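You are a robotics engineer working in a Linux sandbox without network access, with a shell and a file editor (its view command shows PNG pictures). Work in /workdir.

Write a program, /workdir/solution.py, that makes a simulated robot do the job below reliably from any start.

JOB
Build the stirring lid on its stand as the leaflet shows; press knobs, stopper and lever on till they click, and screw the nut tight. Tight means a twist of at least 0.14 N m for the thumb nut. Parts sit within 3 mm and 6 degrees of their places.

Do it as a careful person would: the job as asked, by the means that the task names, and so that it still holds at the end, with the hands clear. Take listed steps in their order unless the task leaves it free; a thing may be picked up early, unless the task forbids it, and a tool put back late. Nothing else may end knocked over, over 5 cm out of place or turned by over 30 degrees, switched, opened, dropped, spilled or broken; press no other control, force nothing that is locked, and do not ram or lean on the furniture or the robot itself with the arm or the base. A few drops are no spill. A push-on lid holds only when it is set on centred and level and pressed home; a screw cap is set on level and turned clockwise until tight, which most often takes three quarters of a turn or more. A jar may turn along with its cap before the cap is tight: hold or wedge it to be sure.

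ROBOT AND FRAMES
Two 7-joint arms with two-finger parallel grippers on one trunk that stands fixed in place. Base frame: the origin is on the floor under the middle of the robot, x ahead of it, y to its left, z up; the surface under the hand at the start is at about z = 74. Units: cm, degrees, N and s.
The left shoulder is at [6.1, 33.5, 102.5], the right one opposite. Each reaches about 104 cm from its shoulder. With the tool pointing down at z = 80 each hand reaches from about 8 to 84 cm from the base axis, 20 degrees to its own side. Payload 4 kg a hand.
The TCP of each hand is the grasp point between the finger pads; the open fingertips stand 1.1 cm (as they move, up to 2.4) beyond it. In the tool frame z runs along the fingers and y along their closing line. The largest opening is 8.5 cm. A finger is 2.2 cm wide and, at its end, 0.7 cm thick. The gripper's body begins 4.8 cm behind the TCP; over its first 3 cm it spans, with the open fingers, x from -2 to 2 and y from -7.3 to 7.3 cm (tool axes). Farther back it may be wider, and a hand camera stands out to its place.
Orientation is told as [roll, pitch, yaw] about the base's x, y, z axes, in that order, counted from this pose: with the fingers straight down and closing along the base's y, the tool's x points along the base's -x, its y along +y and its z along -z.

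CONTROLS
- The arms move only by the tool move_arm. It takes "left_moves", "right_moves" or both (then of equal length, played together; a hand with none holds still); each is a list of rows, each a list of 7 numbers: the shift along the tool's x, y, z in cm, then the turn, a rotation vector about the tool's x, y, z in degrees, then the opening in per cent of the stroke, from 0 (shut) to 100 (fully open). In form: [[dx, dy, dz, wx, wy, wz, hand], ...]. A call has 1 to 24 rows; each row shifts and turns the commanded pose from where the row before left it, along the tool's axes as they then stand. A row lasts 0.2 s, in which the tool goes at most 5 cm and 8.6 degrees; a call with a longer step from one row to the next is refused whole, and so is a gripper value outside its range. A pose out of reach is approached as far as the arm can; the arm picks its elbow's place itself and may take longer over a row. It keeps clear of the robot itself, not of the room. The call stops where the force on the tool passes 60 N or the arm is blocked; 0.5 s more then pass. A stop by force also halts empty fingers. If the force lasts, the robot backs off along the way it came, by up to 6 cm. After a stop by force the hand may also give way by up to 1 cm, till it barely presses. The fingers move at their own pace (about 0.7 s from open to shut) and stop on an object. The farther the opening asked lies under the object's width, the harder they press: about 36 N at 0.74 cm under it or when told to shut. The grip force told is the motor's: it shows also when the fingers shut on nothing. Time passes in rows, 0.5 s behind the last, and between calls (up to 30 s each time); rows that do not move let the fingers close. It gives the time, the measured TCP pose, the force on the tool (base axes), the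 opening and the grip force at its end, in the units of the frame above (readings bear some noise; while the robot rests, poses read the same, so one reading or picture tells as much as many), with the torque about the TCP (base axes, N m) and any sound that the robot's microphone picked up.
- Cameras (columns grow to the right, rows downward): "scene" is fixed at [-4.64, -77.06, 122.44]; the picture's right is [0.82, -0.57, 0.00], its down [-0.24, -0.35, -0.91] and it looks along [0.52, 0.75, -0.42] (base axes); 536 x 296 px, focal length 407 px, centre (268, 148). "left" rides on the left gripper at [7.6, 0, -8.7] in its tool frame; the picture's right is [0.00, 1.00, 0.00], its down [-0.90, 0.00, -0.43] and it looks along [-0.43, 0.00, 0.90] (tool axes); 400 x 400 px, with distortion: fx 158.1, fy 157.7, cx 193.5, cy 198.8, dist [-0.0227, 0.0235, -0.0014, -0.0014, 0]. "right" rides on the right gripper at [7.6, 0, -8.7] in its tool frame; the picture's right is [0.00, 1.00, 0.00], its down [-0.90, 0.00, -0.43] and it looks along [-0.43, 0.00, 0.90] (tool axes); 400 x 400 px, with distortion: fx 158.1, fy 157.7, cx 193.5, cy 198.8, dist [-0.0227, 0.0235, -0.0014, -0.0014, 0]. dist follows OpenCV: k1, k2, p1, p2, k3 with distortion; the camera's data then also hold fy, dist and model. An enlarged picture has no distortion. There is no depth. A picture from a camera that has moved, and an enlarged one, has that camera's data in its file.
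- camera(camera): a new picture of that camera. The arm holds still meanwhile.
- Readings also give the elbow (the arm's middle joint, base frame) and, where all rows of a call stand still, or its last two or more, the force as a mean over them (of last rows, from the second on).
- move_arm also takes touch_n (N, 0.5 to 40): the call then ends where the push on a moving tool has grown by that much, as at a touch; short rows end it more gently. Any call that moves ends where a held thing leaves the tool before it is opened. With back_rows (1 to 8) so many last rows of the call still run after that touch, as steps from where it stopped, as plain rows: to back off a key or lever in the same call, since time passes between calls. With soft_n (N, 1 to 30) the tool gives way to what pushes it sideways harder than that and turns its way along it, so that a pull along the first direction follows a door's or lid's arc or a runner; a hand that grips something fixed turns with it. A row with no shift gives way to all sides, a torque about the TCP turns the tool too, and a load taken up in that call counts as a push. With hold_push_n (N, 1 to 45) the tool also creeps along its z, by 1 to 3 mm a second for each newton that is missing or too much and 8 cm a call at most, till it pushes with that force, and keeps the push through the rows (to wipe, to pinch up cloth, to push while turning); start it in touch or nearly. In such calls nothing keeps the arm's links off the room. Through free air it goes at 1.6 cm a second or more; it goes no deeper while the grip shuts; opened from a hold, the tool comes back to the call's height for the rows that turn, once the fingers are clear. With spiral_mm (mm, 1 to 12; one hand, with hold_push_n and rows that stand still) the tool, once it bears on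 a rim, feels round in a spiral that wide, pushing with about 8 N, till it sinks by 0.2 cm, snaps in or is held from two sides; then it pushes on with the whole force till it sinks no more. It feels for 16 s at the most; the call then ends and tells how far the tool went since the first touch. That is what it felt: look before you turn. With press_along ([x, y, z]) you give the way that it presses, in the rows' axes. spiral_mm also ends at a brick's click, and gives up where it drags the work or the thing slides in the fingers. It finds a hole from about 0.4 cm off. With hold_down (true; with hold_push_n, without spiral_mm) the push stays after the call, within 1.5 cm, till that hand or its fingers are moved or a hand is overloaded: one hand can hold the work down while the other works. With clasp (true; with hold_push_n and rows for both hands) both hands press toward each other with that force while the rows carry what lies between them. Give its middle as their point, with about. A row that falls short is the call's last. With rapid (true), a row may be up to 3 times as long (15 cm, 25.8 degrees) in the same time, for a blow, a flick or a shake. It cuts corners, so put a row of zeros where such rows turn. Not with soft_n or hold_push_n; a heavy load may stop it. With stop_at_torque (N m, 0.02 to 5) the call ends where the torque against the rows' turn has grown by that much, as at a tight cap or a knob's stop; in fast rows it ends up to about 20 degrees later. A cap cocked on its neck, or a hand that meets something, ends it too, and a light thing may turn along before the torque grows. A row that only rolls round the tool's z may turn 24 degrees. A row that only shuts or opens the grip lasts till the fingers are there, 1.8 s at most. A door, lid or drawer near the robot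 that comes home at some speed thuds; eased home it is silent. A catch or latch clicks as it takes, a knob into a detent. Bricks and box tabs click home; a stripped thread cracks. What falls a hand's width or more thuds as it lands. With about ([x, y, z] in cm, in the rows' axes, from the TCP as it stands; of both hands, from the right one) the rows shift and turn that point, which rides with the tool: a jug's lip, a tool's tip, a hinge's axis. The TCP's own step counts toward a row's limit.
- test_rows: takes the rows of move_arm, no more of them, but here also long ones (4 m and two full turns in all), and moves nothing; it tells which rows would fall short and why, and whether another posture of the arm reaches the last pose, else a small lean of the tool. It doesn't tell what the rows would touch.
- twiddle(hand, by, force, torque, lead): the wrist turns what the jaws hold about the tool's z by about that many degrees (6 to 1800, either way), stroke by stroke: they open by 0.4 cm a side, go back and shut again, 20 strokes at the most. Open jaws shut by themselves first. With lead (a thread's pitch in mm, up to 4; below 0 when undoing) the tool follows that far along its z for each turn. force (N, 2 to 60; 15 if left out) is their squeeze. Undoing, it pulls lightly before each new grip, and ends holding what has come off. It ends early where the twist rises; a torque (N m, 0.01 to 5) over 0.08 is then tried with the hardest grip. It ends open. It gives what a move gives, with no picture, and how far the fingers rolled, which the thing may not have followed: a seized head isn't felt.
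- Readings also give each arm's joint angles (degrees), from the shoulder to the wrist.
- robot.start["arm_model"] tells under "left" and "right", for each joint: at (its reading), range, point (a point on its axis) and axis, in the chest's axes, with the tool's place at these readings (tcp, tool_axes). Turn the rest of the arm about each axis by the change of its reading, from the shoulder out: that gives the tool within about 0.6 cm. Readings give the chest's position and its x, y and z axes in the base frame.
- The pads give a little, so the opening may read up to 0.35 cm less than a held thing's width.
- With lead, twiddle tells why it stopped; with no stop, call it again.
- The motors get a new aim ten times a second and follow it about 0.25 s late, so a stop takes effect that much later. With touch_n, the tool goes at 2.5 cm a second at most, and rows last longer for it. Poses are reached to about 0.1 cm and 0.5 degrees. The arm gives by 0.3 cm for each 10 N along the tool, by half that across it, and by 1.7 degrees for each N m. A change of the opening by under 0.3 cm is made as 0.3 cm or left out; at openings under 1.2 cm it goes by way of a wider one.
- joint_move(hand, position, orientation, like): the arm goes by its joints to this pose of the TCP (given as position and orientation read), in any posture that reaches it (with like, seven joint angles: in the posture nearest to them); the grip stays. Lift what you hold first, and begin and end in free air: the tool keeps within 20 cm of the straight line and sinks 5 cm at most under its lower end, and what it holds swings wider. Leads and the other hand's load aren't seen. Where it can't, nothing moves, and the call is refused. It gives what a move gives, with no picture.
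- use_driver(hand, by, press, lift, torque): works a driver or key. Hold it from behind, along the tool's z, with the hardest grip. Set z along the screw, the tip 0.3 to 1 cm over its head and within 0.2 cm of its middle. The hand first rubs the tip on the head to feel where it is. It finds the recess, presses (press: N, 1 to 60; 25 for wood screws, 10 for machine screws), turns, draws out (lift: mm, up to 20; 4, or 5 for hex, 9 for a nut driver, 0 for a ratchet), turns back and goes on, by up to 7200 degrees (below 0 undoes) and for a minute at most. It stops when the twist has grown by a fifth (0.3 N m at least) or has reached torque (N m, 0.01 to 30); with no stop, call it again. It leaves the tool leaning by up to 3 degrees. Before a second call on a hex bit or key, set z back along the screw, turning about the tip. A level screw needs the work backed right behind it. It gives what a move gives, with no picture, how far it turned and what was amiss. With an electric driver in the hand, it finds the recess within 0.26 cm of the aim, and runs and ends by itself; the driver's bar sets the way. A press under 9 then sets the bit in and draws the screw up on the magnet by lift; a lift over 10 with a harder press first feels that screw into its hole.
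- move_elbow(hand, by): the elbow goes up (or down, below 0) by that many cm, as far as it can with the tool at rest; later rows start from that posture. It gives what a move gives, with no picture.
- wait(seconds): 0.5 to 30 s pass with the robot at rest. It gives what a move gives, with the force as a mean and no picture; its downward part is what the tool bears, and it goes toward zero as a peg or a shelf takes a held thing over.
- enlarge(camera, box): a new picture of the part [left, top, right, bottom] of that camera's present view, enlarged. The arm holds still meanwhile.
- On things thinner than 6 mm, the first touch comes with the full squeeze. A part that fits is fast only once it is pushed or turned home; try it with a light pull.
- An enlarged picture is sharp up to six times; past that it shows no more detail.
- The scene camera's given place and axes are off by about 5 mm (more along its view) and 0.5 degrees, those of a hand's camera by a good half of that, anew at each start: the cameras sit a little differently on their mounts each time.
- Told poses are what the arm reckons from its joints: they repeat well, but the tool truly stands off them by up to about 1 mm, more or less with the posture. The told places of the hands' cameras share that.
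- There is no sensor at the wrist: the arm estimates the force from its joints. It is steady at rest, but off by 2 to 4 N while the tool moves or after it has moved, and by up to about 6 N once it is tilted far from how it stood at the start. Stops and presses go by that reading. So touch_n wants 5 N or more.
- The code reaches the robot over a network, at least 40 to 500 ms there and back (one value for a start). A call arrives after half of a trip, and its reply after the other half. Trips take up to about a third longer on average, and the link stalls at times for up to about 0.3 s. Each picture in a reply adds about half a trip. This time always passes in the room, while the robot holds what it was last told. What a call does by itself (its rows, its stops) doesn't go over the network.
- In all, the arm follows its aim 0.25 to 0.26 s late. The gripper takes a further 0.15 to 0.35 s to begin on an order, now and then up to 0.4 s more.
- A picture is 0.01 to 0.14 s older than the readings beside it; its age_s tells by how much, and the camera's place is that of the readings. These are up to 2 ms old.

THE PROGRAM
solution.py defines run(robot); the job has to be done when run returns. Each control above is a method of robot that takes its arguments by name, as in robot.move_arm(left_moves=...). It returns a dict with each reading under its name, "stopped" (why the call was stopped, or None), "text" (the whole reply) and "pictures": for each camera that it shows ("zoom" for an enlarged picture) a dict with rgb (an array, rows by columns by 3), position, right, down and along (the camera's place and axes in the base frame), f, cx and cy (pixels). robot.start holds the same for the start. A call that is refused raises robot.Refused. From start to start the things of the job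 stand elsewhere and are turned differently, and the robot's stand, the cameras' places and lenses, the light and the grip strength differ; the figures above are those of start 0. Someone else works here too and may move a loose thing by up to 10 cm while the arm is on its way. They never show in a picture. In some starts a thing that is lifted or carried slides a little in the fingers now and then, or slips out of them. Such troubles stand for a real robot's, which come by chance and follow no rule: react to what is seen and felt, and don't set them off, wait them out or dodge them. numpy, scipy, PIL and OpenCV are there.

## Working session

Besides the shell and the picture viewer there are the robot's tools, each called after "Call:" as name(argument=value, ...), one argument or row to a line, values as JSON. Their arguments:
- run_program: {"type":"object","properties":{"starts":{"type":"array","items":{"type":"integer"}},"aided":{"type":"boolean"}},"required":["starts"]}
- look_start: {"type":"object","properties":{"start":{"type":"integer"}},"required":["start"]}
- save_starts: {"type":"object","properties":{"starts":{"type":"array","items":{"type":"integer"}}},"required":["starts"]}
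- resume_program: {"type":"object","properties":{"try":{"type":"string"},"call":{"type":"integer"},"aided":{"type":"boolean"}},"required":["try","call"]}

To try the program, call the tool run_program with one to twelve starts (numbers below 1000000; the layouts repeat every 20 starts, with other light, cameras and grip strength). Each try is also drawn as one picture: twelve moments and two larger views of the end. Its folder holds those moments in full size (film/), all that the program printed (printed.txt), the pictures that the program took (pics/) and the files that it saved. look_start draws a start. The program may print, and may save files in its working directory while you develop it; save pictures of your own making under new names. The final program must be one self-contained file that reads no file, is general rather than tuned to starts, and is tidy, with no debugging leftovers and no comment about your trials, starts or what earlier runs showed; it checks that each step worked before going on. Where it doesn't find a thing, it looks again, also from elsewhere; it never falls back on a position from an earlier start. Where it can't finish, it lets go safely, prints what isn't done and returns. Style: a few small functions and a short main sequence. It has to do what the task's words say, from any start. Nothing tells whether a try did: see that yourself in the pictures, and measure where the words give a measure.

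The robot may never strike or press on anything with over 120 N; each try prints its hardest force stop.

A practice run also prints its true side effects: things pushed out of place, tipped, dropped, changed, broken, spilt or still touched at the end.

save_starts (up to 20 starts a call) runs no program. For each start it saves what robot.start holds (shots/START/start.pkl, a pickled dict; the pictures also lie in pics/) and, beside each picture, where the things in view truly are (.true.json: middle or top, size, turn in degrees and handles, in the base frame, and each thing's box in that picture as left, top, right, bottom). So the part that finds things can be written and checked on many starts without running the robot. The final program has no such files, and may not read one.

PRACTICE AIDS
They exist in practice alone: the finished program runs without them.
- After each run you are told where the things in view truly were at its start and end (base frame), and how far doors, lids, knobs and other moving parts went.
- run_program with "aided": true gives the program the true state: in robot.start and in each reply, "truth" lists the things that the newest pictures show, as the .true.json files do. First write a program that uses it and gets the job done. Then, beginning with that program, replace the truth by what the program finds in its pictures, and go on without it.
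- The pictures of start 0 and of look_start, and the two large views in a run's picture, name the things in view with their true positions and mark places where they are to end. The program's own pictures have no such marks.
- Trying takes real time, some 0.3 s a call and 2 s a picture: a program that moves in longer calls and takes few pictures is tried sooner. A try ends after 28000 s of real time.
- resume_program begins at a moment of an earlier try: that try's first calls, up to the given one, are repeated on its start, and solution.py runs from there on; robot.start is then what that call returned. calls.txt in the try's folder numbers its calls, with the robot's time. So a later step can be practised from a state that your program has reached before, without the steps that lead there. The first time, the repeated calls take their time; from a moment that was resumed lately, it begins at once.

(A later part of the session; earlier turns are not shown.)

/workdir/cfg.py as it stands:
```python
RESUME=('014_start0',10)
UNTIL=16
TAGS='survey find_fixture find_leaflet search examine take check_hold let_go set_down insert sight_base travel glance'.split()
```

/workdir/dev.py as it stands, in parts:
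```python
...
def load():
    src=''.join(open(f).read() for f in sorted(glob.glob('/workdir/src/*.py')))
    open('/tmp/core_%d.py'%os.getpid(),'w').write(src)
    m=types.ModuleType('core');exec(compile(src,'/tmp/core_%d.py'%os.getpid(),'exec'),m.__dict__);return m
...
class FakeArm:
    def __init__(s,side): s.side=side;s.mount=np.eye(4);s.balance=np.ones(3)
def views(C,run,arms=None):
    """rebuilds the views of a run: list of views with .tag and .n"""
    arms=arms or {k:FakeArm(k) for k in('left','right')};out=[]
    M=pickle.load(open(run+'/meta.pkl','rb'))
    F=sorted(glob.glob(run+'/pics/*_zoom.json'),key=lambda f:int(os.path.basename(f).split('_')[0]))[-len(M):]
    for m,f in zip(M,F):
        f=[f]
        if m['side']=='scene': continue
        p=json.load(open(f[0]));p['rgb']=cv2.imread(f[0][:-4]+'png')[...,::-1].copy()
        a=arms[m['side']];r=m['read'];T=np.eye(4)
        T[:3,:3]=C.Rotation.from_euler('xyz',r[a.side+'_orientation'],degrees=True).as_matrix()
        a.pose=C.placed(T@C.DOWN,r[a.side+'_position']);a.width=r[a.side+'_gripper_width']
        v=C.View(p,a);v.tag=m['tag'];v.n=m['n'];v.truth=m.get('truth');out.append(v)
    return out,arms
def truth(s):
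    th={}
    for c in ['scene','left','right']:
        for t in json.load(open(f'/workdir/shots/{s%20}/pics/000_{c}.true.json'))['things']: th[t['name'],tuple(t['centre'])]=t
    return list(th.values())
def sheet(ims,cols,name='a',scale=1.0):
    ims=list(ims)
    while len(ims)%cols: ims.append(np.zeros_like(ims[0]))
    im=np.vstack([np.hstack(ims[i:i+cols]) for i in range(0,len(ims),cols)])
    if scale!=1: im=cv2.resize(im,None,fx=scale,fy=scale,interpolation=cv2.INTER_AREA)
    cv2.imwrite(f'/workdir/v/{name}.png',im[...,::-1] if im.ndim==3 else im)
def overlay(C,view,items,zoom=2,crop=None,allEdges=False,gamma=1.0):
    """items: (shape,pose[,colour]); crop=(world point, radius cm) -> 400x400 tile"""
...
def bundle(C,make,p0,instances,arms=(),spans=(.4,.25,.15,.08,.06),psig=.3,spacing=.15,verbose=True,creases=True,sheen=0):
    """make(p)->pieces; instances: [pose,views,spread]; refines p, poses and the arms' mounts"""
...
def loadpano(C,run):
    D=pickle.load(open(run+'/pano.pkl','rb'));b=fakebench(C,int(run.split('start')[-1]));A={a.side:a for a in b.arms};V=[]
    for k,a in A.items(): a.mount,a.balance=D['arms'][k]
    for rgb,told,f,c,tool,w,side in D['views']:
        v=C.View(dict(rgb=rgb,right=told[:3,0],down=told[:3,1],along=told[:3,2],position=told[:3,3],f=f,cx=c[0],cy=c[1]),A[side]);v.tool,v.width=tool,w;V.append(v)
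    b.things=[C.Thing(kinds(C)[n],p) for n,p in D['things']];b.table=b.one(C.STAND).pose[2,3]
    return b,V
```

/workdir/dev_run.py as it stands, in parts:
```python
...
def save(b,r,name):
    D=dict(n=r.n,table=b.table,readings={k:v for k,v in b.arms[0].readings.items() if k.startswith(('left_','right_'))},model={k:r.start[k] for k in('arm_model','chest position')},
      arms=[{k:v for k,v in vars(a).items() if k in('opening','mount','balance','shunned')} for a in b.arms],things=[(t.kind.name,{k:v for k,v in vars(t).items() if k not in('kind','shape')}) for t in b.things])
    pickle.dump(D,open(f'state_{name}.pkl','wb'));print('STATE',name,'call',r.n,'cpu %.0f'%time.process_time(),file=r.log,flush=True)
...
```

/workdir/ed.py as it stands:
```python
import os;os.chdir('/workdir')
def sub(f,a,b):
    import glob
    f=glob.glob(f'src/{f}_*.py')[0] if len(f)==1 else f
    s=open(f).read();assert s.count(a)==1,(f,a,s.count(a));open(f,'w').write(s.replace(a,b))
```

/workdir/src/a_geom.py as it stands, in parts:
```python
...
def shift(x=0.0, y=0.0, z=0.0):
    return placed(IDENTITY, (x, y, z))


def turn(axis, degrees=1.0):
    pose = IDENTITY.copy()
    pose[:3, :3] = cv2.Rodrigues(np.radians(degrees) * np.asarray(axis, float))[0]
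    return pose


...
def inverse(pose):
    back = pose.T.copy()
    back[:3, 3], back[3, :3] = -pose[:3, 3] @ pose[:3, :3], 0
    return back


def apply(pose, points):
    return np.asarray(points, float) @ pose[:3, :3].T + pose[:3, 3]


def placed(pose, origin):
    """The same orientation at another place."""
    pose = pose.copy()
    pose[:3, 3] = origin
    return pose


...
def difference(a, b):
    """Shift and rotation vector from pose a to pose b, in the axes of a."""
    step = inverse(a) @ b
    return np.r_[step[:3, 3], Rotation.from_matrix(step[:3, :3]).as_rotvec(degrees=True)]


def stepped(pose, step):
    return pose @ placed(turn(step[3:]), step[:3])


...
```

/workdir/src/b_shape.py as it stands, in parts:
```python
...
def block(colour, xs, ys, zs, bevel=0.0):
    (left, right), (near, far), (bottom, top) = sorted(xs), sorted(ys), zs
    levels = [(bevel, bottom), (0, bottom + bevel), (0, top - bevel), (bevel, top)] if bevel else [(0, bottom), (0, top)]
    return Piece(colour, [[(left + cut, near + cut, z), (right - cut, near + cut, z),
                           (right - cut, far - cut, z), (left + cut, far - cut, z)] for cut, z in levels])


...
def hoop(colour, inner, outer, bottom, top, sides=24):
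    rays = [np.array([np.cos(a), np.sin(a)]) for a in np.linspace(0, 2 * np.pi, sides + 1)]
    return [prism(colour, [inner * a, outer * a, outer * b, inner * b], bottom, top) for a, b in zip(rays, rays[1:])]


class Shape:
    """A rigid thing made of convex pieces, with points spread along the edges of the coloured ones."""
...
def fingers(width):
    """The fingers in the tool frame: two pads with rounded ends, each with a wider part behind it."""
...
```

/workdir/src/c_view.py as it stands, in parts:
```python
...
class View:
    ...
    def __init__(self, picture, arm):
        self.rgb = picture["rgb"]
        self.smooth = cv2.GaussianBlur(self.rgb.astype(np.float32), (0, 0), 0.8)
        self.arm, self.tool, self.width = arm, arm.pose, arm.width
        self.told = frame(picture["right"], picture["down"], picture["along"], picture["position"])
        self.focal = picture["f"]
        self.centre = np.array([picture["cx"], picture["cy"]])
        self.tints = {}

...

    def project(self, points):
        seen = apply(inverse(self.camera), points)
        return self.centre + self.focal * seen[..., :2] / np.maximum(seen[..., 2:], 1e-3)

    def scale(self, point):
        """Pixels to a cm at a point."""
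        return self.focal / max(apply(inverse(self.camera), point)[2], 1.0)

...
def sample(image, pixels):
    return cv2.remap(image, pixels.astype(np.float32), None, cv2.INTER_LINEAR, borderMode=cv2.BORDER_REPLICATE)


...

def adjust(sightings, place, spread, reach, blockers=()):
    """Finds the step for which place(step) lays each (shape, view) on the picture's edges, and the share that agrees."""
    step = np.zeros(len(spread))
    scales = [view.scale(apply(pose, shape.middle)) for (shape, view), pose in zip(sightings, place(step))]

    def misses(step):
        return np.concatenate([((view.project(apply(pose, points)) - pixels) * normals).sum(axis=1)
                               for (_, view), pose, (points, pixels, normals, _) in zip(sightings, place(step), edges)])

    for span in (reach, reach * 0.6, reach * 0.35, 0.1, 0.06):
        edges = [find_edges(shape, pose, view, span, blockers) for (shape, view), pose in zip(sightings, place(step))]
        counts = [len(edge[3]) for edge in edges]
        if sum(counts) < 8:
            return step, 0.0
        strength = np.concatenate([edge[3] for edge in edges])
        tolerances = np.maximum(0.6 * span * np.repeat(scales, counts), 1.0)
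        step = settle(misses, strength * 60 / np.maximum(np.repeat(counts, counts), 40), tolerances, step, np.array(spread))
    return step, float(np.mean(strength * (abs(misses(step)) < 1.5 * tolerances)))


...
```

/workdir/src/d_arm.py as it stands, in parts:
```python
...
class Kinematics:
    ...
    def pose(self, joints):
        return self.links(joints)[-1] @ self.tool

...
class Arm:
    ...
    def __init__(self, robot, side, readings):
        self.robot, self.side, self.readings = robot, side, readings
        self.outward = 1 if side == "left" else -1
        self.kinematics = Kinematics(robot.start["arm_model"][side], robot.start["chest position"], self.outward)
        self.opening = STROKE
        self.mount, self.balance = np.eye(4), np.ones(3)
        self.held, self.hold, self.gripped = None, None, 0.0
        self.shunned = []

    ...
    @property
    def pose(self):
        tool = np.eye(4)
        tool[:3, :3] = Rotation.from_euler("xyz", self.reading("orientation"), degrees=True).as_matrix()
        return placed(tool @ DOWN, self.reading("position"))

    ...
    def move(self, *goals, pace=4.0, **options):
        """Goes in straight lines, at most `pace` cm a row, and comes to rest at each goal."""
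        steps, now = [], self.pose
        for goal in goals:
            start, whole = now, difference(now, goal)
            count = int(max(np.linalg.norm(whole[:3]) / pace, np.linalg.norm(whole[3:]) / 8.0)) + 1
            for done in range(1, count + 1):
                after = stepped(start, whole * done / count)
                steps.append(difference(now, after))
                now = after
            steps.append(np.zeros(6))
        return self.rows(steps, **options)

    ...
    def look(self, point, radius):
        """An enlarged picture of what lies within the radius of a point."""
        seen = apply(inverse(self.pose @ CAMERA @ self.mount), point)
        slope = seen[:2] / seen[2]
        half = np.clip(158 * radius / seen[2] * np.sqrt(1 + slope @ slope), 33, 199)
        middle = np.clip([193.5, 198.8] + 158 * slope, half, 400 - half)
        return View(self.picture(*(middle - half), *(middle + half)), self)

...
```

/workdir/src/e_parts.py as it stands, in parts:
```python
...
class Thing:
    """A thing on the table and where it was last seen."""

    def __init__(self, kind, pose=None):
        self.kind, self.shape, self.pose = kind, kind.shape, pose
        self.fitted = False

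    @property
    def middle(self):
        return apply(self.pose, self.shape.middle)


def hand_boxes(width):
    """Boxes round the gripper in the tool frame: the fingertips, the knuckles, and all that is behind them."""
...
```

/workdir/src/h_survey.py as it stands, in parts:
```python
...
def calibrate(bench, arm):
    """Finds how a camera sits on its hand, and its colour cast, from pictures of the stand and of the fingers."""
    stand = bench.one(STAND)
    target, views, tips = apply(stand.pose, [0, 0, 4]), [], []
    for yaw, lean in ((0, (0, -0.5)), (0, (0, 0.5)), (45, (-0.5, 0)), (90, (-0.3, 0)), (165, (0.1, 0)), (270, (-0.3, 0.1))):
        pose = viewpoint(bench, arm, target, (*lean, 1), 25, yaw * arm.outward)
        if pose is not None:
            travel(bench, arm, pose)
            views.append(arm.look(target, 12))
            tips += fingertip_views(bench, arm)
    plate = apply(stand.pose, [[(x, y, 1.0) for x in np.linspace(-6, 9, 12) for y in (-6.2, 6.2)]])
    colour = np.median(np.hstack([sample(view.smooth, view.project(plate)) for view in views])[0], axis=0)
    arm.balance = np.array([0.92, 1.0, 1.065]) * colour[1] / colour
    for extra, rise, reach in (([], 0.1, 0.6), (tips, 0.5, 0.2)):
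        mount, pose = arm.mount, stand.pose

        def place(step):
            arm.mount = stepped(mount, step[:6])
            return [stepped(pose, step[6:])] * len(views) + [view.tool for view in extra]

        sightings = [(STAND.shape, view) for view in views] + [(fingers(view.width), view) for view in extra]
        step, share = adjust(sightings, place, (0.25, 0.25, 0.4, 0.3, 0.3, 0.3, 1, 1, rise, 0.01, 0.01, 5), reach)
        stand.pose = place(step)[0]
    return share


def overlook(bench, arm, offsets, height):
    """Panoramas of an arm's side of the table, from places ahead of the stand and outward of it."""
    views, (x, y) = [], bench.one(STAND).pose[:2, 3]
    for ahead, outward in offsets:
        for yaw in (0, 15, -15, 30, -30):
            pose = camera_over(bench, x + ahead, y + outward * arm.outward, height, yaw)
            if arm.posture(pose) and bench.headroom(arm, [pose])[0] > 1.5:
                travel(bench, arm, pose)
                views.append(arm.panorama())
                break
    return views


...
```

View /workdir/v/a.png

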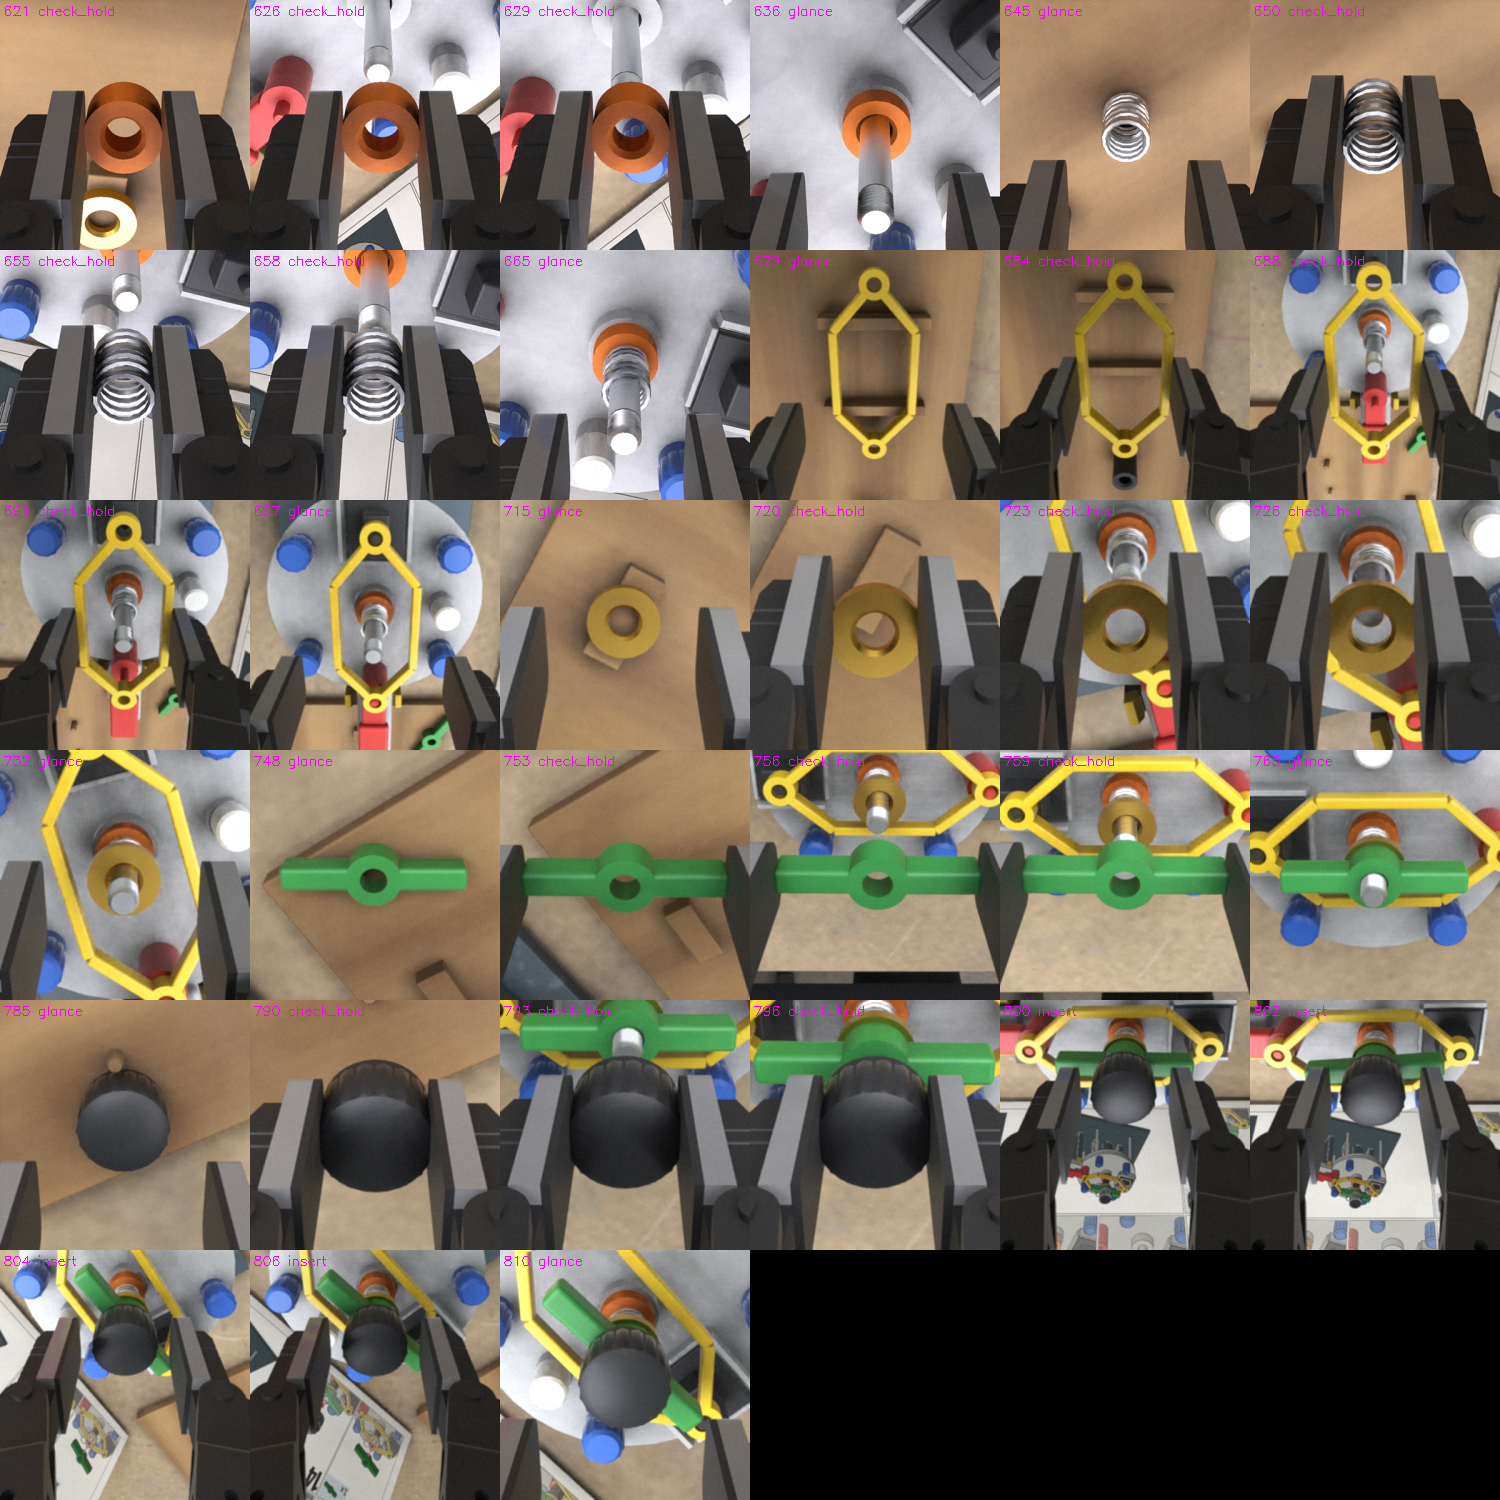

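```bash
cd /workdir && cat > t6.py <<'E'
import dev,numpy as np,pickle,sys
C=dev.load();np.set_printoptions(precision=2,suppress=True)
def make(p):
    plate,ring,ri,ro,g0,g1,ga,gb,x0,x1,w=p
    return [C.block("slate",(x0,x1),(-w,w),(0,plate),.06),*C.hoop("white",ri,ro,ring-.02,ring),*[C.block("yellow",(g0,g1),(ga*s,gb*s),(8.1,8.9)) for s in(-1,1)],
      C.block("",(6.4,7.3),(-2,2),(.8,8.1)),C.rod("",1.,.8,2.7,sides=12),*[C.rod("",.3,.8,7.4,(3.8*x,3.8*y),8) for x in(-1,1) for y in(-1,1)]]
for run in ['014_start0','013_start12','013_start15','013_start2','013_start9']:
    V,arms=dev.views(C,'/workdir/runs/'+run)
    if run[:3]=='014':
        D=pickle.load(open('runs/014_start0/state_0.pkl','rb'))
        for a,d in zip(arms.values(),D['arms']): a.mount,a.balance=d['mount'],d['balance']
        T=dict((n,d['pose']) for n,d in D['things'])['stand']
    else:
        D=pickle.load(open(f'runs/{run}/pano.pkl','rb'));T=dict(D['things'])['stand']
        for k,a in arms.items(): a.mount,a.balance=D['arms'][k]
    W=[v for v in V if v.n<110 and np.linalg.norm(v.project(C.apply(T,[0,0,4]))-200)<90 and 10<v.scale(T[:3,3]+4*C.Z)<19]
    I=[[T.copy(),W,(1,1,.3,.01,.01,5)]]
    print(run,len(W),T[:3,3]);dev.bundle(C,make,[.8,8.1,5.02,5.75,6.4,7.3,1.3,1.8,-7.25,9.75,7],I,psig=np.array([.3]*8+[.1,.1,.1]),spacing=.3,creases=False);print(I[0][0][:3,3])
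E
python3 t6.py
```

```text
014_start0 12 [47.92  4.03 74.14]
inliers 0.90 rms 0.84 p [0.575, 7.599, 5.023, 5.747, 6.474, 7.099, 1.217, 1.803, -7.188, 9.654, 6.928]
[47.93  4.03 74.54]
013_start12 12 [42.81  9.07 74.16]
inliers 0.87 rms 0.95 p [0.914, 7.92, 5.021, 5.755, 6.262, 7.225, 1.3, 1.728, -7.187, 9.668, 6.911]
[42.87  9.05 74.23]
013_start15 12 [47.89  4.08 74.19]
inliers 0.91 rms 0.87 p [0.797, 7.824, 5.015, 5.737, 6.402, 7.157, 1.224, 1.78, -7.18, 9.659, 6.927]
[47.91  4.07 74.35]
013_start2 11 [52.84 18.95 74.07]
inliers 0.88 rms 0.85 p [0.968, 8.154, 4.991, 5.737, 6.303, 7.279, 1.223, 1.789, -7.225, 9.715, 6.965]
[52.85 18.96 73.99]
013_start9 12 [47.87 14.02 74.2 ]
inliers 0.84 rms 0.99 p [0.775, 7.801, 5.03, 5.746, 6.403, 7.141, 1.218, 1.798, -7.197, 9.619, 6.934]
[47.87 14.02 74.41]
```

```bash
cd /workdir && python3 - <<'E'
from ed import sub
sub('t6.py','x0,x1,w=p','x0,x1,w,z0,z1=p');sub('t6.py','(ga*s,gb*s),(8.1,8.9))','(ga*s,gb*s),(z0,z1))')
sub('t6.py','I=[[T.copy(),W,(1,1,.3,.01,.01,5)]]','T[2,3]=74;I=[[T.copy(),W,(1,1,.001,.01,.01,5)]]')
sub('t6.py','[.8,8.1,5.02,5.75,6.4,7.3,1.3,1.8,-7.25,9.75,7],I,psig=np.array([.3]*8+[.1,.1,.1])','[1,8.2,5.02,5.75,6.3,7.3,1.2,1.8,-7.25,9.75,7,8.3,8.9],I,psig=np.array([.3]*8+[.1,.1,.1,.3,.2])')
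E
cat >> t6.py <<'E'
S=C.Shape(make([1,8.2,5.02,5.75,6.3,7.3,1.2,1.8,-7.25,9.75,7,8.3,8.9]),.15,creases=False);T=I[0][0]
dev.sheet([dev.overlay(C,v,[(S,T)],2,(C.apply(T,[7,0,8]),3.5)) for v in W[:4]]+[dev.overlay(C,v,[(S,T)],2,(C.apply(T,[9,-6,0.5]),3)) for v in W[:4]],4)
E
python3 t6.py
```

```text
014_start0 12 [47.92  4.03 74.  ]
inliers 0.88 rms 0.90 p [1.081, 8.137, 5.024, 5.749, 6.307, 7.268, 1.252, 1.805, -7.203, 9.674, 6.943, 8.12, 8.879]
[47.93  4.03 74.  ]
013_start12 12 [42.81  9.07 74.  ]
inliers 0.87 rms 0.97 p [1.132, 8.145, 5.021, 5.756, 6.277, 7.283, 1.28, 1.761, -7.191, 9.673, 6.917, 8.198, 8.914]
[42.87  9.05 74.  ]
013_start15 12 [47.89  4.08 74.  ]
inliers 0.88 rms 0.91 p [1.146, 8.174, 5.017, 5.737, 6.302, 7.287, 1.235, 1.799, -7.187, 9.662, 6.922, 8.135, 8.876]
[47.92  4.07 74.  ]
013_start2 11 [52.84 18.95 74.  ]
inliers 0.88 rms 0.85 p [0.966, 8.15, 4.99, 5.737, 6.295, 7.283, 1.23, 1.797, -7.225, 9.714, 6.964, 8.115, 8.854]
[52.85 18.96 74.  ]
013_start9 12 [47.87 14.02 74.  ]
inliers 0.82 rms 1.02 p [1.174, 8.201, 5.034, 5.748, 6.301, 7.268, 1.241, 1.807, -7.204, 9.619, 6.934, 8.183, 8.907]
[47.87 14.02 74.  ]
```

View /workdir/v/a.png

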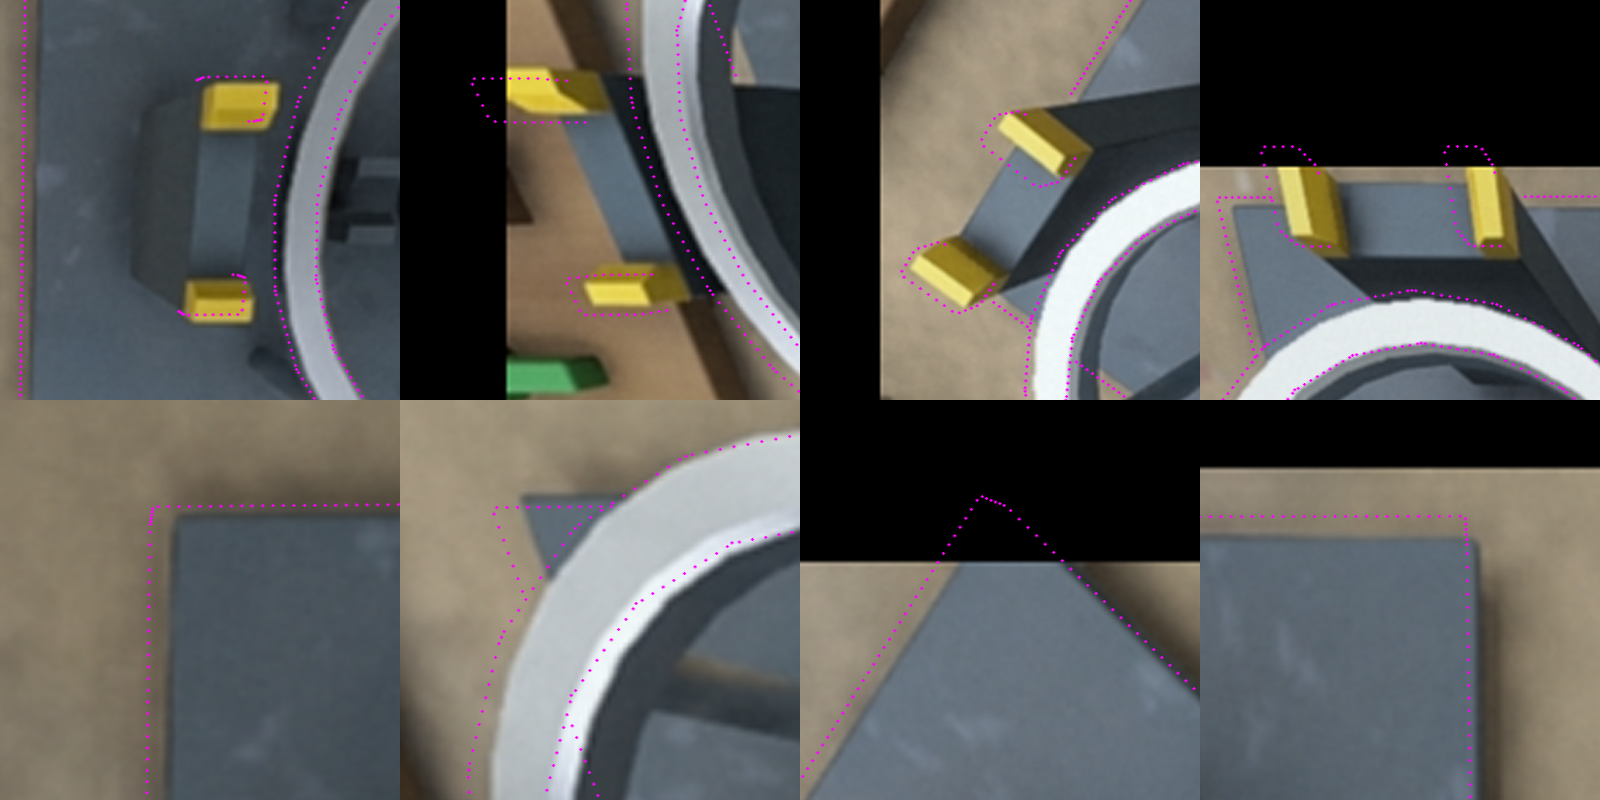

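```bash
cd /workdir && python3 - <<'E'
from ed import sub
sub('e','''*hoop("white", 5.02, 5.75, 8.18, 8.2),
    *[block("yellow", (6.4, 7.3), (1.3 * side, 1.8 * side), (8.3, 9.1)) for side in PAIR],
    block("", (6.4, 7.3), (-2, 2), (1.0, 8.3))''','''*hoop("white", 5.02, 5.75, 8.16, 8.18),
    *[block("yellow", (6.3, 7.28), (1.24 * side, 1.8 * side), (8.15, 8.9)) for side in PAIR],
    block("", (6.3, 7.28), (-1.8, 1.8), (1.0, 8.15))''')
sub('e','block("slate", (-7.25, 9.75), (-7, 7), (0, 1.0), 0.06)','block("slate", (-7.24, 9.72), (-6.98, 6.98), (0, 1.0), 0.06)')
E
cat > t6.py <<'E'
import dev,numpy as np,pickle,sys
C=dev.load();np.set_printoptions(precision=2,suppress=True)
for run in ['013_start9','013_start15']:
    V,arms=dev.views(C,'/workdir/runs/'+run)
    D=pickle.load(open(f'runs/{run}/pano.pkl','rb'));T=dict(D['things'])['stand'];T[2,3]=74
    for k,a in arms.items(): a.mount,a.balance=D['arms'][k];print(k,C.difference(np.eye(4),a.mount))
    W=[v for v in V if v.n<110 and np.linalg.norm(v.project(C.apply(T,[0,0,4]))-200)<90 and 10<v.scale(T[:3,3]+4*C.Z)<19]
    for v in W:
        P,s=C.fit(C.STAND.shape,T,[v],C.SLIDING,reach=.6);print(v.n,v.arm.side,'%.2f'%s,P[:3,3]-T[:3,3],v.told[:3,3],v.tool[:3,3])
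E
python3 t6.py; sed -n 1,40p runs/013_start9/calls.log | cut -c1-170 | grep -v enlarge
```

```text
left [-0.14  0.1   0.11 -0.59 -0.14  0.61]
right [-0.02  0.37 -0.36  0.13 -0.21 -0.27]
10 left 0.73 [0.16 0.21 0.  ] [ 47.29   3.21 100.49] [54.91  3.17 91.72]
12 left 0.64 [-0.07  0.26 -0.  ] [ 47.2   25.71 100.36] [54.79 25.67 91.59]
15 left 0.55 [-0.13  0.09 -0.  ] [ 36.03  14.33 100.36] [41.47 19.75 91.72]
19 left 0.80 [-0.12  0.11 -0.  ] [ 40.22  14.48 101.95] [40.16 22.07 93.23]
22 left 0.80 [-0.03  0.07 -0.  ] [ 49.87  14.5  102.87] [42.47 16.39 94.17]
26 left 0.76 [ 0.07 -0.02 -0.  ] [ 40.13  16.82 101.86] [40.14  9.16 93.18]
48 right 0.85 [0.01 0.01 0.  ] [ 47.78   2.97 100.32] [55.42  2.94 91.65]
51 right 0.72 [-0.02 -0.05 -0.  ] [ 47.85  25.27 100.41] [51.64 18.65 91.72]
55 right 0.61 [ 0.02 -0.01 -0.  ] [ 36.6   14.11 100.32] [42.02  8.69 91.68]
59 right 0.81 [0.02 0.01 0.  ] [ 40.61  14.12 101.98] [40.63  6.49 93.35]
62 right 0.76 [-0.01  0.01  0.  ] [ 50.35  14.13 102.86] [42.99 12.13 94.22]
66 right 0.77 [ 0.02 -0.02 -0.  ] [ 40.68  16.49 101.84] [40.67 24.11 93.17]
left [-0.07  0.28 -0.37 -0.09  0.37 -0.14]
right [ 0.05 -0.03 -0.23 -0.01 -0.11 -0.29]
10 left 0.90 [ 0.06 -0.01 -0.  ] [ 47.71  -7.25 100.37] [55.36 -7.25 91.62]
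12 left 0.68 [ 0.06 -0.01 -0.  ] [ 47.64  15.17 100.36] [55.28 15.15 91.71]
15 left 0.63 [ 0.04 -0.01 -0.  ] [ 36.51   4.05 100.41] [41.9   9.43 91.67]
19 left 0.83 [ 0.06 -0.01 -0.  ] [ 40.47   3.99 101.95] [40.5  11.59 93.24]
22 left 0.82 [ 0.07  0.   -0.  ] [ 50.3    4.   102.84] [42.91  5.94 94.18]
25 left 0.81 [ 0.06 -0.02 -0.  ] [ 40.54   6.43 101.84] [40.5  -1.25 93.16]
46 right 0.85 [-0.02  0.02 -0.  ] [ 47.97  -7.14 100.43] [51.8  -0.51 91.79]
52 right 0.75 [ 0.01 -0.14 -0.  ] [ 47.96  15.35 100.49] [55.31 13.31 91.77]
55 right 0.61 [-0.01 -0.01 -0.  ] [ 36.75   4.08 100.42] [42.16 -1.31 91.77]
58 right 0.78 [-0.01  0.02  0.  ] [ 40.74   4.14 102.02] [40.78 -3.49 93.35]
61 right 0.83 [-0.01 -0.01  0.  ] [ 50.53   4.04 102.88] [43.15  2.11 94.24]
65 right 0.80 [ 0.06 -0.02 -0.  ] [ 40.83   6.4  101.85] [40.78 14.02 93.2 ]
1 find joint_move hand=right -> [37.92,-46.03,112.0] [0.2,0.0,-60.0] [1.4,-0.1,0.9] 8.51 
2 find move_arm l=(4,[-4.53,-7.96,-1.35,0.2,0.1,-0.2],100.0) -> [47.62,8.0,110.22] [0.2,-0.1,-0.2] [-1.4,1.1,-0.3] 8.51 
[47.31 14.41 74.  ] -90.11858032544056
9 cal move_arm l=(7,[-7.28,-4.8,18.56,0.2,0.1,-0.2],100.0) -> [54.91,3.17,91.72] [0.0,0.2,0.0] [-1.4,0.1,-0.2] 8.51 
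11 cal move_arm l=(7,[-0.0,22.42,0.06,0.0,-0.2,0.0],100.0) -> [54.79,25.67,91.59] [-0.3,0.2,0.2] [-0.9,-1.3,0.5] 8.51 
13 cal joint_move hand=left -> [41.52,19.8,94.64] [0.0,0.2,45.0] [0.6,0.6,0.7] 8.51 
14 cal move_arm l=(2,[0.01,-0.0,2.98,-0.0,-0.2,0.0],100.0) -> [41.47,19.75,91.72] [0.1,-0.4,44.9] [-1.5,-0.1,1.1] 8.51 
17 cal joint_move hand=left -> [40.09,21.99,94.74] [-0.1,0.0,89.7] [0.3,-0.4,0.1] 8.51 
18 cal move_arm l=(2,[-0.02,-0.04,1.49,-0.1,-0.0,-0.3],100.0) -> [40.16,22.07,93.23] [0.0,0.0,90.3] [-0.8,0.8,1.6] 8.51 
21 cal joint_move hand=left -> [42.47,16.39,94.17] [0.1,-0.1,165.2] [-0.7,0.6,0.9] 8.51 
24 cal joint_move hand=left -> [41.46,12.7,93.64] [0.0,-0.3,-142.5] [-0.6,0.8,0.0] 8.51 
25 cal joint_move hand=left -> [40.14,9.16,93.18] [0.2,-0.1,-90.0] [0.0,2.3,-0.2] 8.51 
cal (0.5481872114693793, 6, 4) [1.04 1.   0.96] [47.82 14.08 74.02]
28 pano joint_move hand=left -> [43.85,20.23,92.87] [-1.5,3.8,-44.3] [-0.3,-0.9,0.1] 8.51 
29 pano joint_move hand=left -> [45.46,30.09,96.87] [-0.2,0.0,-0.1] [-1.1,-1.1,-0.1] 8.51 
30 pano move_arm l=(2,[0.04,0.0,1.57,-0.2,-0.0,-0.1],100.0) -> [45.34,30.07,95.21] [0.2,0.0,0.2] [-0.9,0.3,0.2] 8.51 
37 pano joint_move hand=left -> [45.85,38.17,94.29] [0.0,1.7,0.1] [0.0,-1.4,-0.1] 8.51 
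38 pano joint_move hand=left -> [45.4,46.08,95.31] [-0.2,-0.1,0.0] [-0.2,-0.9,-0.1] 8.51 
```

```bash
cd /workdir && python3 - <<'E'
from ed import sub
sub('c','''def adjust(sightings, place, spread, reach, blockers=()):''','''def adjust(sightings, place, spread, reach, blockers=(), step=None):''')
sub('c','''    step = np.zeros(len(spread))
    scales''','''    step = np.zeros(len(spread)) if step is None else step
    scales''')
s=open('src/h_survey.py').read()
a=s.index('    plate = apply(stand.pose');b=s.index('def overlook')
s=s[:a]+'''    return fit_mount(arm, stand, views, tips)


def fit_mount(arm, stand, views, tips):
    """Lays the stand and the fingers on the pictures by moving the camera on its hand; gives the share that agrees."""
    first, step = stand.pose, np.zeros(12)
    plate = apply(first, [[(x, y, 1.0) for x in np.linspace(-6, 9, 12) for y in (-6, 6)]])
    colour = np.median(np.hstack([sample(view.smooth, view.project(plate)) for view in views])[0], axis=0)
    arm.balance = np.array([0.92, 1.0, 1.065]) * colour[1] / colour
    for extra, rise, reach in (([], 0.05, 1.2), ([], 0.05, 0.6), (tips, 0.15, 0.25), (tips, 0.15, 0.2)):
        def place(step):
            arm.mount = stepped(IDENTITY, step[:6])
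            return [stepped(first, step[6:])] * len(views) + [view.tool for view in extra]

        sightings = [(STAND.shape, view) for view in views] + [(fingers(view.width), view) for view in extra]
        spread = (0.25, 0.25, 0.4, 0.3, 0.3, 0.3, 1, 1, rise, 0.01, 0.01, 5)
        step, share = adjust(sightings, place, spread, reach, step=step)
    stand.pose = place(step)[0]
    return share


'''+s[b:]
open('src/h_survey.py','w').write(s)
E
cat > t6.py <<'E'
import dev,numpy as np,pickle,sys,glob
C=dev.load();np.set_printoptions(precision=2,suppress=True);rng=np.random.default_rng(0)
for run in sys.argv[1:]:
    run=glob.glob('runs/'+run)[0];V,arms=dev.views(C,run)
    w=[t for t in dev.truth(int(run.split('start')[1])) if 'washer' in t['name']][0]['centre']
    T=C.shift(w[0]+.5,w[1]+16.72,74)@C.turn(C.Z,-90)
    for side,a in arms.items():
        U=[v for v in V if v.n<110 and v.arm is a]
        W=[v for v in U if np.linalg.norm(v.project(C.apply(T,[0,0,4]))-200)<90 and 10<v.scale(T[:3,3]+4*C.Z)<19]
        tips=[v for v in U if W[0].n<v.n<W[-1].n+3 and v not in W]
        for k in range(2):
            st=C.Thing(C.STAND,C.shift(*rng.normal(0,.5,2))@T);a.mount=np.eye(4)
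            for v in U: v.tints={}
            s=C.fit_mount(a,st,W,tips)
            res=[C.fit(C.STAND.shape,st.pose,[v],C.SLIDING,reach=.3)[0][:2,3]-T[:2,3] for v in W]
            print(run[5:],side[0],len(W),len(tips),'%.2f'%s,C.difference(np.eye(4),a.mount),st.pose[:3,3]-T[:3,3],'worst %.2f'%abs(np.array(res)).max())
E
python3 t6.py 013_start9 013_start15 013_start2 013_start12 013_start0 014_start0
```

```text
013_start9 l 6 4 0.55 [-0.14  0.1   0.11 -0.59 -0.14  0.61] [-0.09  0.06 -0.13] worst 0.25
013_start9 l 6 4 0.55 [-0.14  0.1   0.11 -0.59 -0.14  0.61] [-0.09  0.06 -0.13] worst 0.24
013_start9 r 6 4 0.71 [-0.02  0.36 -0.35  0.11 -0.2  -0.26] [-0.03 -0.    0.02] worst 0.05
013_start9 r 6 4 0.75 [-0.02  0.36 -0.36  0.09 -0.19 -0.27] [-0.03 -0.    0.03] worst 0.05
013_start15 l 6 4 0.76 [-0.07  0.28 -0.37 -0.11  0.37 -0.14] [ 0.05  0.04 -0.05] worst 0.07
013_start15 l 6 4 0.75 [-0.07  0.28 -0.37 -0.11  0.37 -0.14] [ 0.05  0.04 -0.05] worst 0.07
013_start15 r 6 5 0.74 [ 0.04 -0.04 -0.23 -0.04 -0.06 -0.32] [-0.01  0.06  0.02] worst 0.08
013_start15 r 6 5 0.71 [ 0.05 -0.03 -0.23 -0.02 -0.1  -0.28] [-0.01  0.05  0.02] worst 0.07
013_start2 l 6 4 0.72 [-0.11  0.13  0.02  0.04  0.14  0.26] [-0.03 -0.06 -0.05] worst 0.10
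013_start2 l 6 4 0.73 [-0.11  0.13  0.02  0.04  0.13  0.27] [-0.03 -0.06 -0.05] worst 0.09
013_start2 r 5 4 0.71 [-0.07 -0.01  0.14  0.04 -0.22  0.19] [-0.06 -0.07 -0.09] worst 0.09
013_start2 r 5 4 0.71 [-0.07 -0.01  0.14  0.03 -0.22  0.19] [-0.06 -0.07 -0.09] worst 0.09
013_start12 l 6 4 0.72 [-0.07 -0.37 -0.05  0.03  0.26  0.11] [ 0.03  0.01 -0.05] worst 0.08
013_start12 l 6 4 0.73 [-0.07 -0.37 -0.05  0.04  0.26  0.11] [ 0.03  0.01 -0.05] worst 0.08
013_start12 r 6 4 0.73 [-0.03 -0.03  0.28  0.03  0.06 -0.02] [-0.08  0.04 -0.  ] worst 0.10
013_start12 r 6 4 0.73 [-0.03 -0.03  0.28  0.03  0.06 -0.02] [-0.08  0.04 -0.  ] worst 0.10
013_start0 l 6 4 0.68 [ 0.16  0.26  0.22  0.05  0.16 -0.21] [ 0.06  0.02 -0.04] worst 0.09
013_start0 l 6 4 0.68 [ 0.16  0.26  0.22  0.05  0.16 -0.21] [ 0.06  0.02 -0.04] worst 0.09
013_start0 r 6 4 0.74 [-0.01  0.14 -0.03  0.31  0.4  -0.01] [ 0.04 -0.01 -0.1 ] worst 0.06
013_start0 r 6 4 0.74 [-0.01  0.14 -0.03  0.31  0.41 -0.01] [ 0.04 -0.01 -0.1 ] worst 0.06
014_start0 l 7 13 0.71 [ 0.14  0.29  0.27  0.14  0.21 -0.22] [ 0.07  0.03 -0.06] worst 0.09
014_start0 l 7 13 0.73 [ 0.13  0.29  0.27  0.14  0.22 -0.23] [ 0.07  0.03 -0.06] worst 0.10
014_start0 r 6 4 0.76 [-0.03  0.1  -0.11  0.18  0.41 -0.01] [ 0.02 -0.   -0.03] worst 0.04
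014_start0 r 6 4 0.79 [-0.03  0.1  -0.12  0.18  0.41  0.01] [ 0.02 -0.   -0.02] worst 0.04
```

```bash
cd /workdir && cat > t7.py <<'E'
import dev,numpy as np,pickle,sys,glob
C=dev.load();np.set_printoptions(precision=2,suppress=True);rng=np.random.default_rng(0)
run='runs/013_start9';V,arms=dev.views(C,run);T=C.shift(47.9,14.02,74)@C.turn(C.Z,-90);a=arms['left']
U=[v for v in V if v.n<110 and v.arm is a]
W=[v for v in U if np.linalg.norm(v.project(C.apply(T,[0,0,4]))-200)<90 and 10<v.scale(T[:3,3]+4*C.Z)<19]
tips=[v for v in U if W[0].n<v.n<W[-1].n+3 and v not in W]
for tp in (tips,[]):
    st=C.Thing(C.STAND,T);s=C.fit_mount(a,st,W,tp);print(s,C.difference(np.eye(4),a.mount),st.pose[:3,3]-T[:3,3])
    print([C.fit(C.STAND.shape,st.pose,[v],C.SLIDING,reach=.3)[0][:2,3]-T[:2,3] for v in W])
    if tp: ims=[dev.overlay(C,v,[(C.fingers(v.width),v.tool)],1) for v in tips]
ims+=[dev.overlay(C,v,[(C.fingers(v.width),v.tool)],1) for v in tips]
dev.sheet(ims,4,scale=.8)
E
python3 t7.py
```

```text
0.542008751486299 [-0.14  0.1   0.11 -0.59 -0.13  0.6 ] [-0.08  0.06 -0.13]
[array([0.11, 0.25]), array([-0.12,  0.11]), array([-0.06,  0.04]), array([-0.1 ,  0.07]), array([-0.06,  0.06]), array([ 0.1, -0. ])]
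0.7254386838242793 [-0.11  0.11  0.04 -0.56 -0.1  -0.1 ] [-0.01  0.12 -0.01]
[array([-0.03,  0.18]), array([-0.02,  0.06]), array([-0.03,  0.1 ]), array([-0.01,  0.14]), array([-0.01,  0.12]), array([0.  , 0.11])]
```

View /workdir/v/a.png

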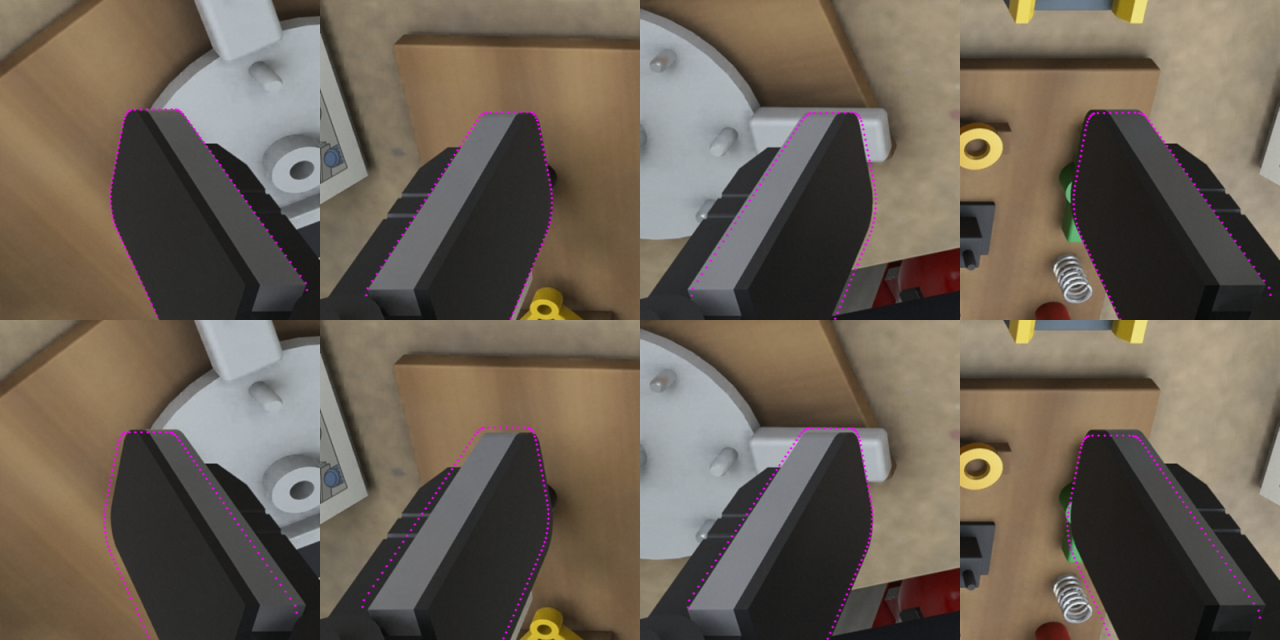

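```bash
cd /workdir && python3 - <<'E'
from ed import sub
sub('c','''        self.arm, self.tool, self.width = arm, arm.pose, arm.width
''','''        self.arm, self.told_tool, self.width = arm, arm.told, arm.width
''')
sub('c','''    def project(self, points):''','''    @property
    def tool(self):
        return self.told_tool @ self.arm.skew

    def project(self, points):''')
sub('d','self.mount, self.balance = np.eye(4), np.ones(3)','self.mount, self.skew, self.balance = IDENTITY, IDENTITY, np.ones(3)')
sub('d','''    def pose(self):
        tool = np.eye(4)''','''    def told(self):
        tool = np.eye(4)''')
sub('d','''    @property
    def width(self):''','''    @property
    def pose(self):
        return self.told @ self.skew

    @property
    def width(self):''')
sub('d','''        steps, now = [], self.pose
        for goal in goals:
            start, whole = now, difference(now, goal)''','''        steps, now = [], self.told
        for goal in goals:
            start, whole = now, difference(now, goal @ inverse(self.skew))''')
sub('d','inverse(self.pose @ CAMERA @ self.mount)','inverse(self.told @ CAMERA @ self.mount)')
sub('h','first, step = stand.pose, np.zeros(12)','first, step = stand.pose, np.zeros(15)')
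sub('h','''            arm.mount = stepped(IDENTITY, step[:6])
            return [stepped(first, step[6:])] * len(views) + [view.tool for view in extra]''','''            arm.skew = turn(step[12:])
            arm.mount = stepped(inverse(CAMERA) @ arm.skew @ CAMERA, step[:6])
            return [stepped(first, step[6:12])] * len(views) + [view.tool for view in extra]''')
sub('h','rise, 0.01, 0.01, 5)\n','rise, 0.01, 0.01, 5, 0.15, 0.15, 0.4)\n')
sub('dev.py',"s.mount=np.eye(4);s.balance=np.ones(3)","s.mount=np.eye(4);s.skew=np.eye(4);s.balance=np.ones(3)")
sub('dev.py',"a.pose=C.placed(T@C.DOWN","a.told=C.placed(T@C.DOWN")
sub('dev.py',"v.tool,v.width=tool,w","v.told_tool,v.width=tool,w")
sub('dev_run.py',"'opening','mount','balance'","'opening','mount','skew','balance'")
sub('t6.py',"C.difference(np.eye(4),a.mount),","C.difference(np.eye(4),a.mount),C.difference(np.eye(4),a.skew)[3:],")
sub('t6.py',"range(2)","range(1)")
E
python3 t6.py 013_start9 013_start15 013_start2 013_start12 013_start0
```

```text
013_start9 l 6 4 0.68 [-0.21  0.12  0.11 -0.49  0.07  0.  ] [ 0.06  0.   -0.7 ] [-0.01  0.12 -0.08] worst 0.16
013_start9 r 6 4 0.72 [-0.01  0.36 -0.36  0.09 -0.2  -0.29] [-0.21  0.1  -0.17] [-0.03 -0.    0.03] worst 0.05
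013_start15 l 6 4 0.75 [-0.07  0.28 -0.37 -0.11  0.37 -0.14] [-0.01  0.05 -0.02] [ 0.05  0.05 -0.05] worst 0.07
013_start15 r 6 5 0.73 [ 0.07 -0.03 -0.23 -0.03 -0.16 -0.13] [-0.13 -0.1   0.13] [-0.01  0.04  0.02] worst 0.07
013_start2 l 6 4 0.74 [-0.11  0.13  0.02  0.03  0.15  0.22] [-0.02  0.01 -0.13] [-0.03 -0.06 -0.05] worst 0.10
013_start2 r 5 4 0.71 [-0.09 -0.02  0.14 -0.   -0.16  0.09] [-0.03 -0.05 -0.13] [-0.07 -0.07 -0.09] worst 0.08
013_start12 l 6 4 0.66 [-0.07 -0.37 -0.05  0.04  0.25  0.12] [ 0.   -0.    0.02] [ 0.03  0.01 -0.06] worst 0.06
013_start12 r 6 4 0.72 [-0.04 -0.03  0.28  0.04  0.05 -0.05] [ 0.19 -0.01  0.09] [-0.09  0.05  0.  ] worst 0.11
013_start0 l 6 4 0.69 [ 0.17  0.25  0.23  0.04  0.13 -0.11] [-0.1   0.01  0.17] [ 0.06  0.01 -0.04] worst 0.07
013_start0 r 6 4 0.75 [-0.01  0.14 -0.03  0.31  0.43 -0.08] [ 0.03  0.08 -0.11] [ 0.04  0.   -0.1 ] worst 0.05
```

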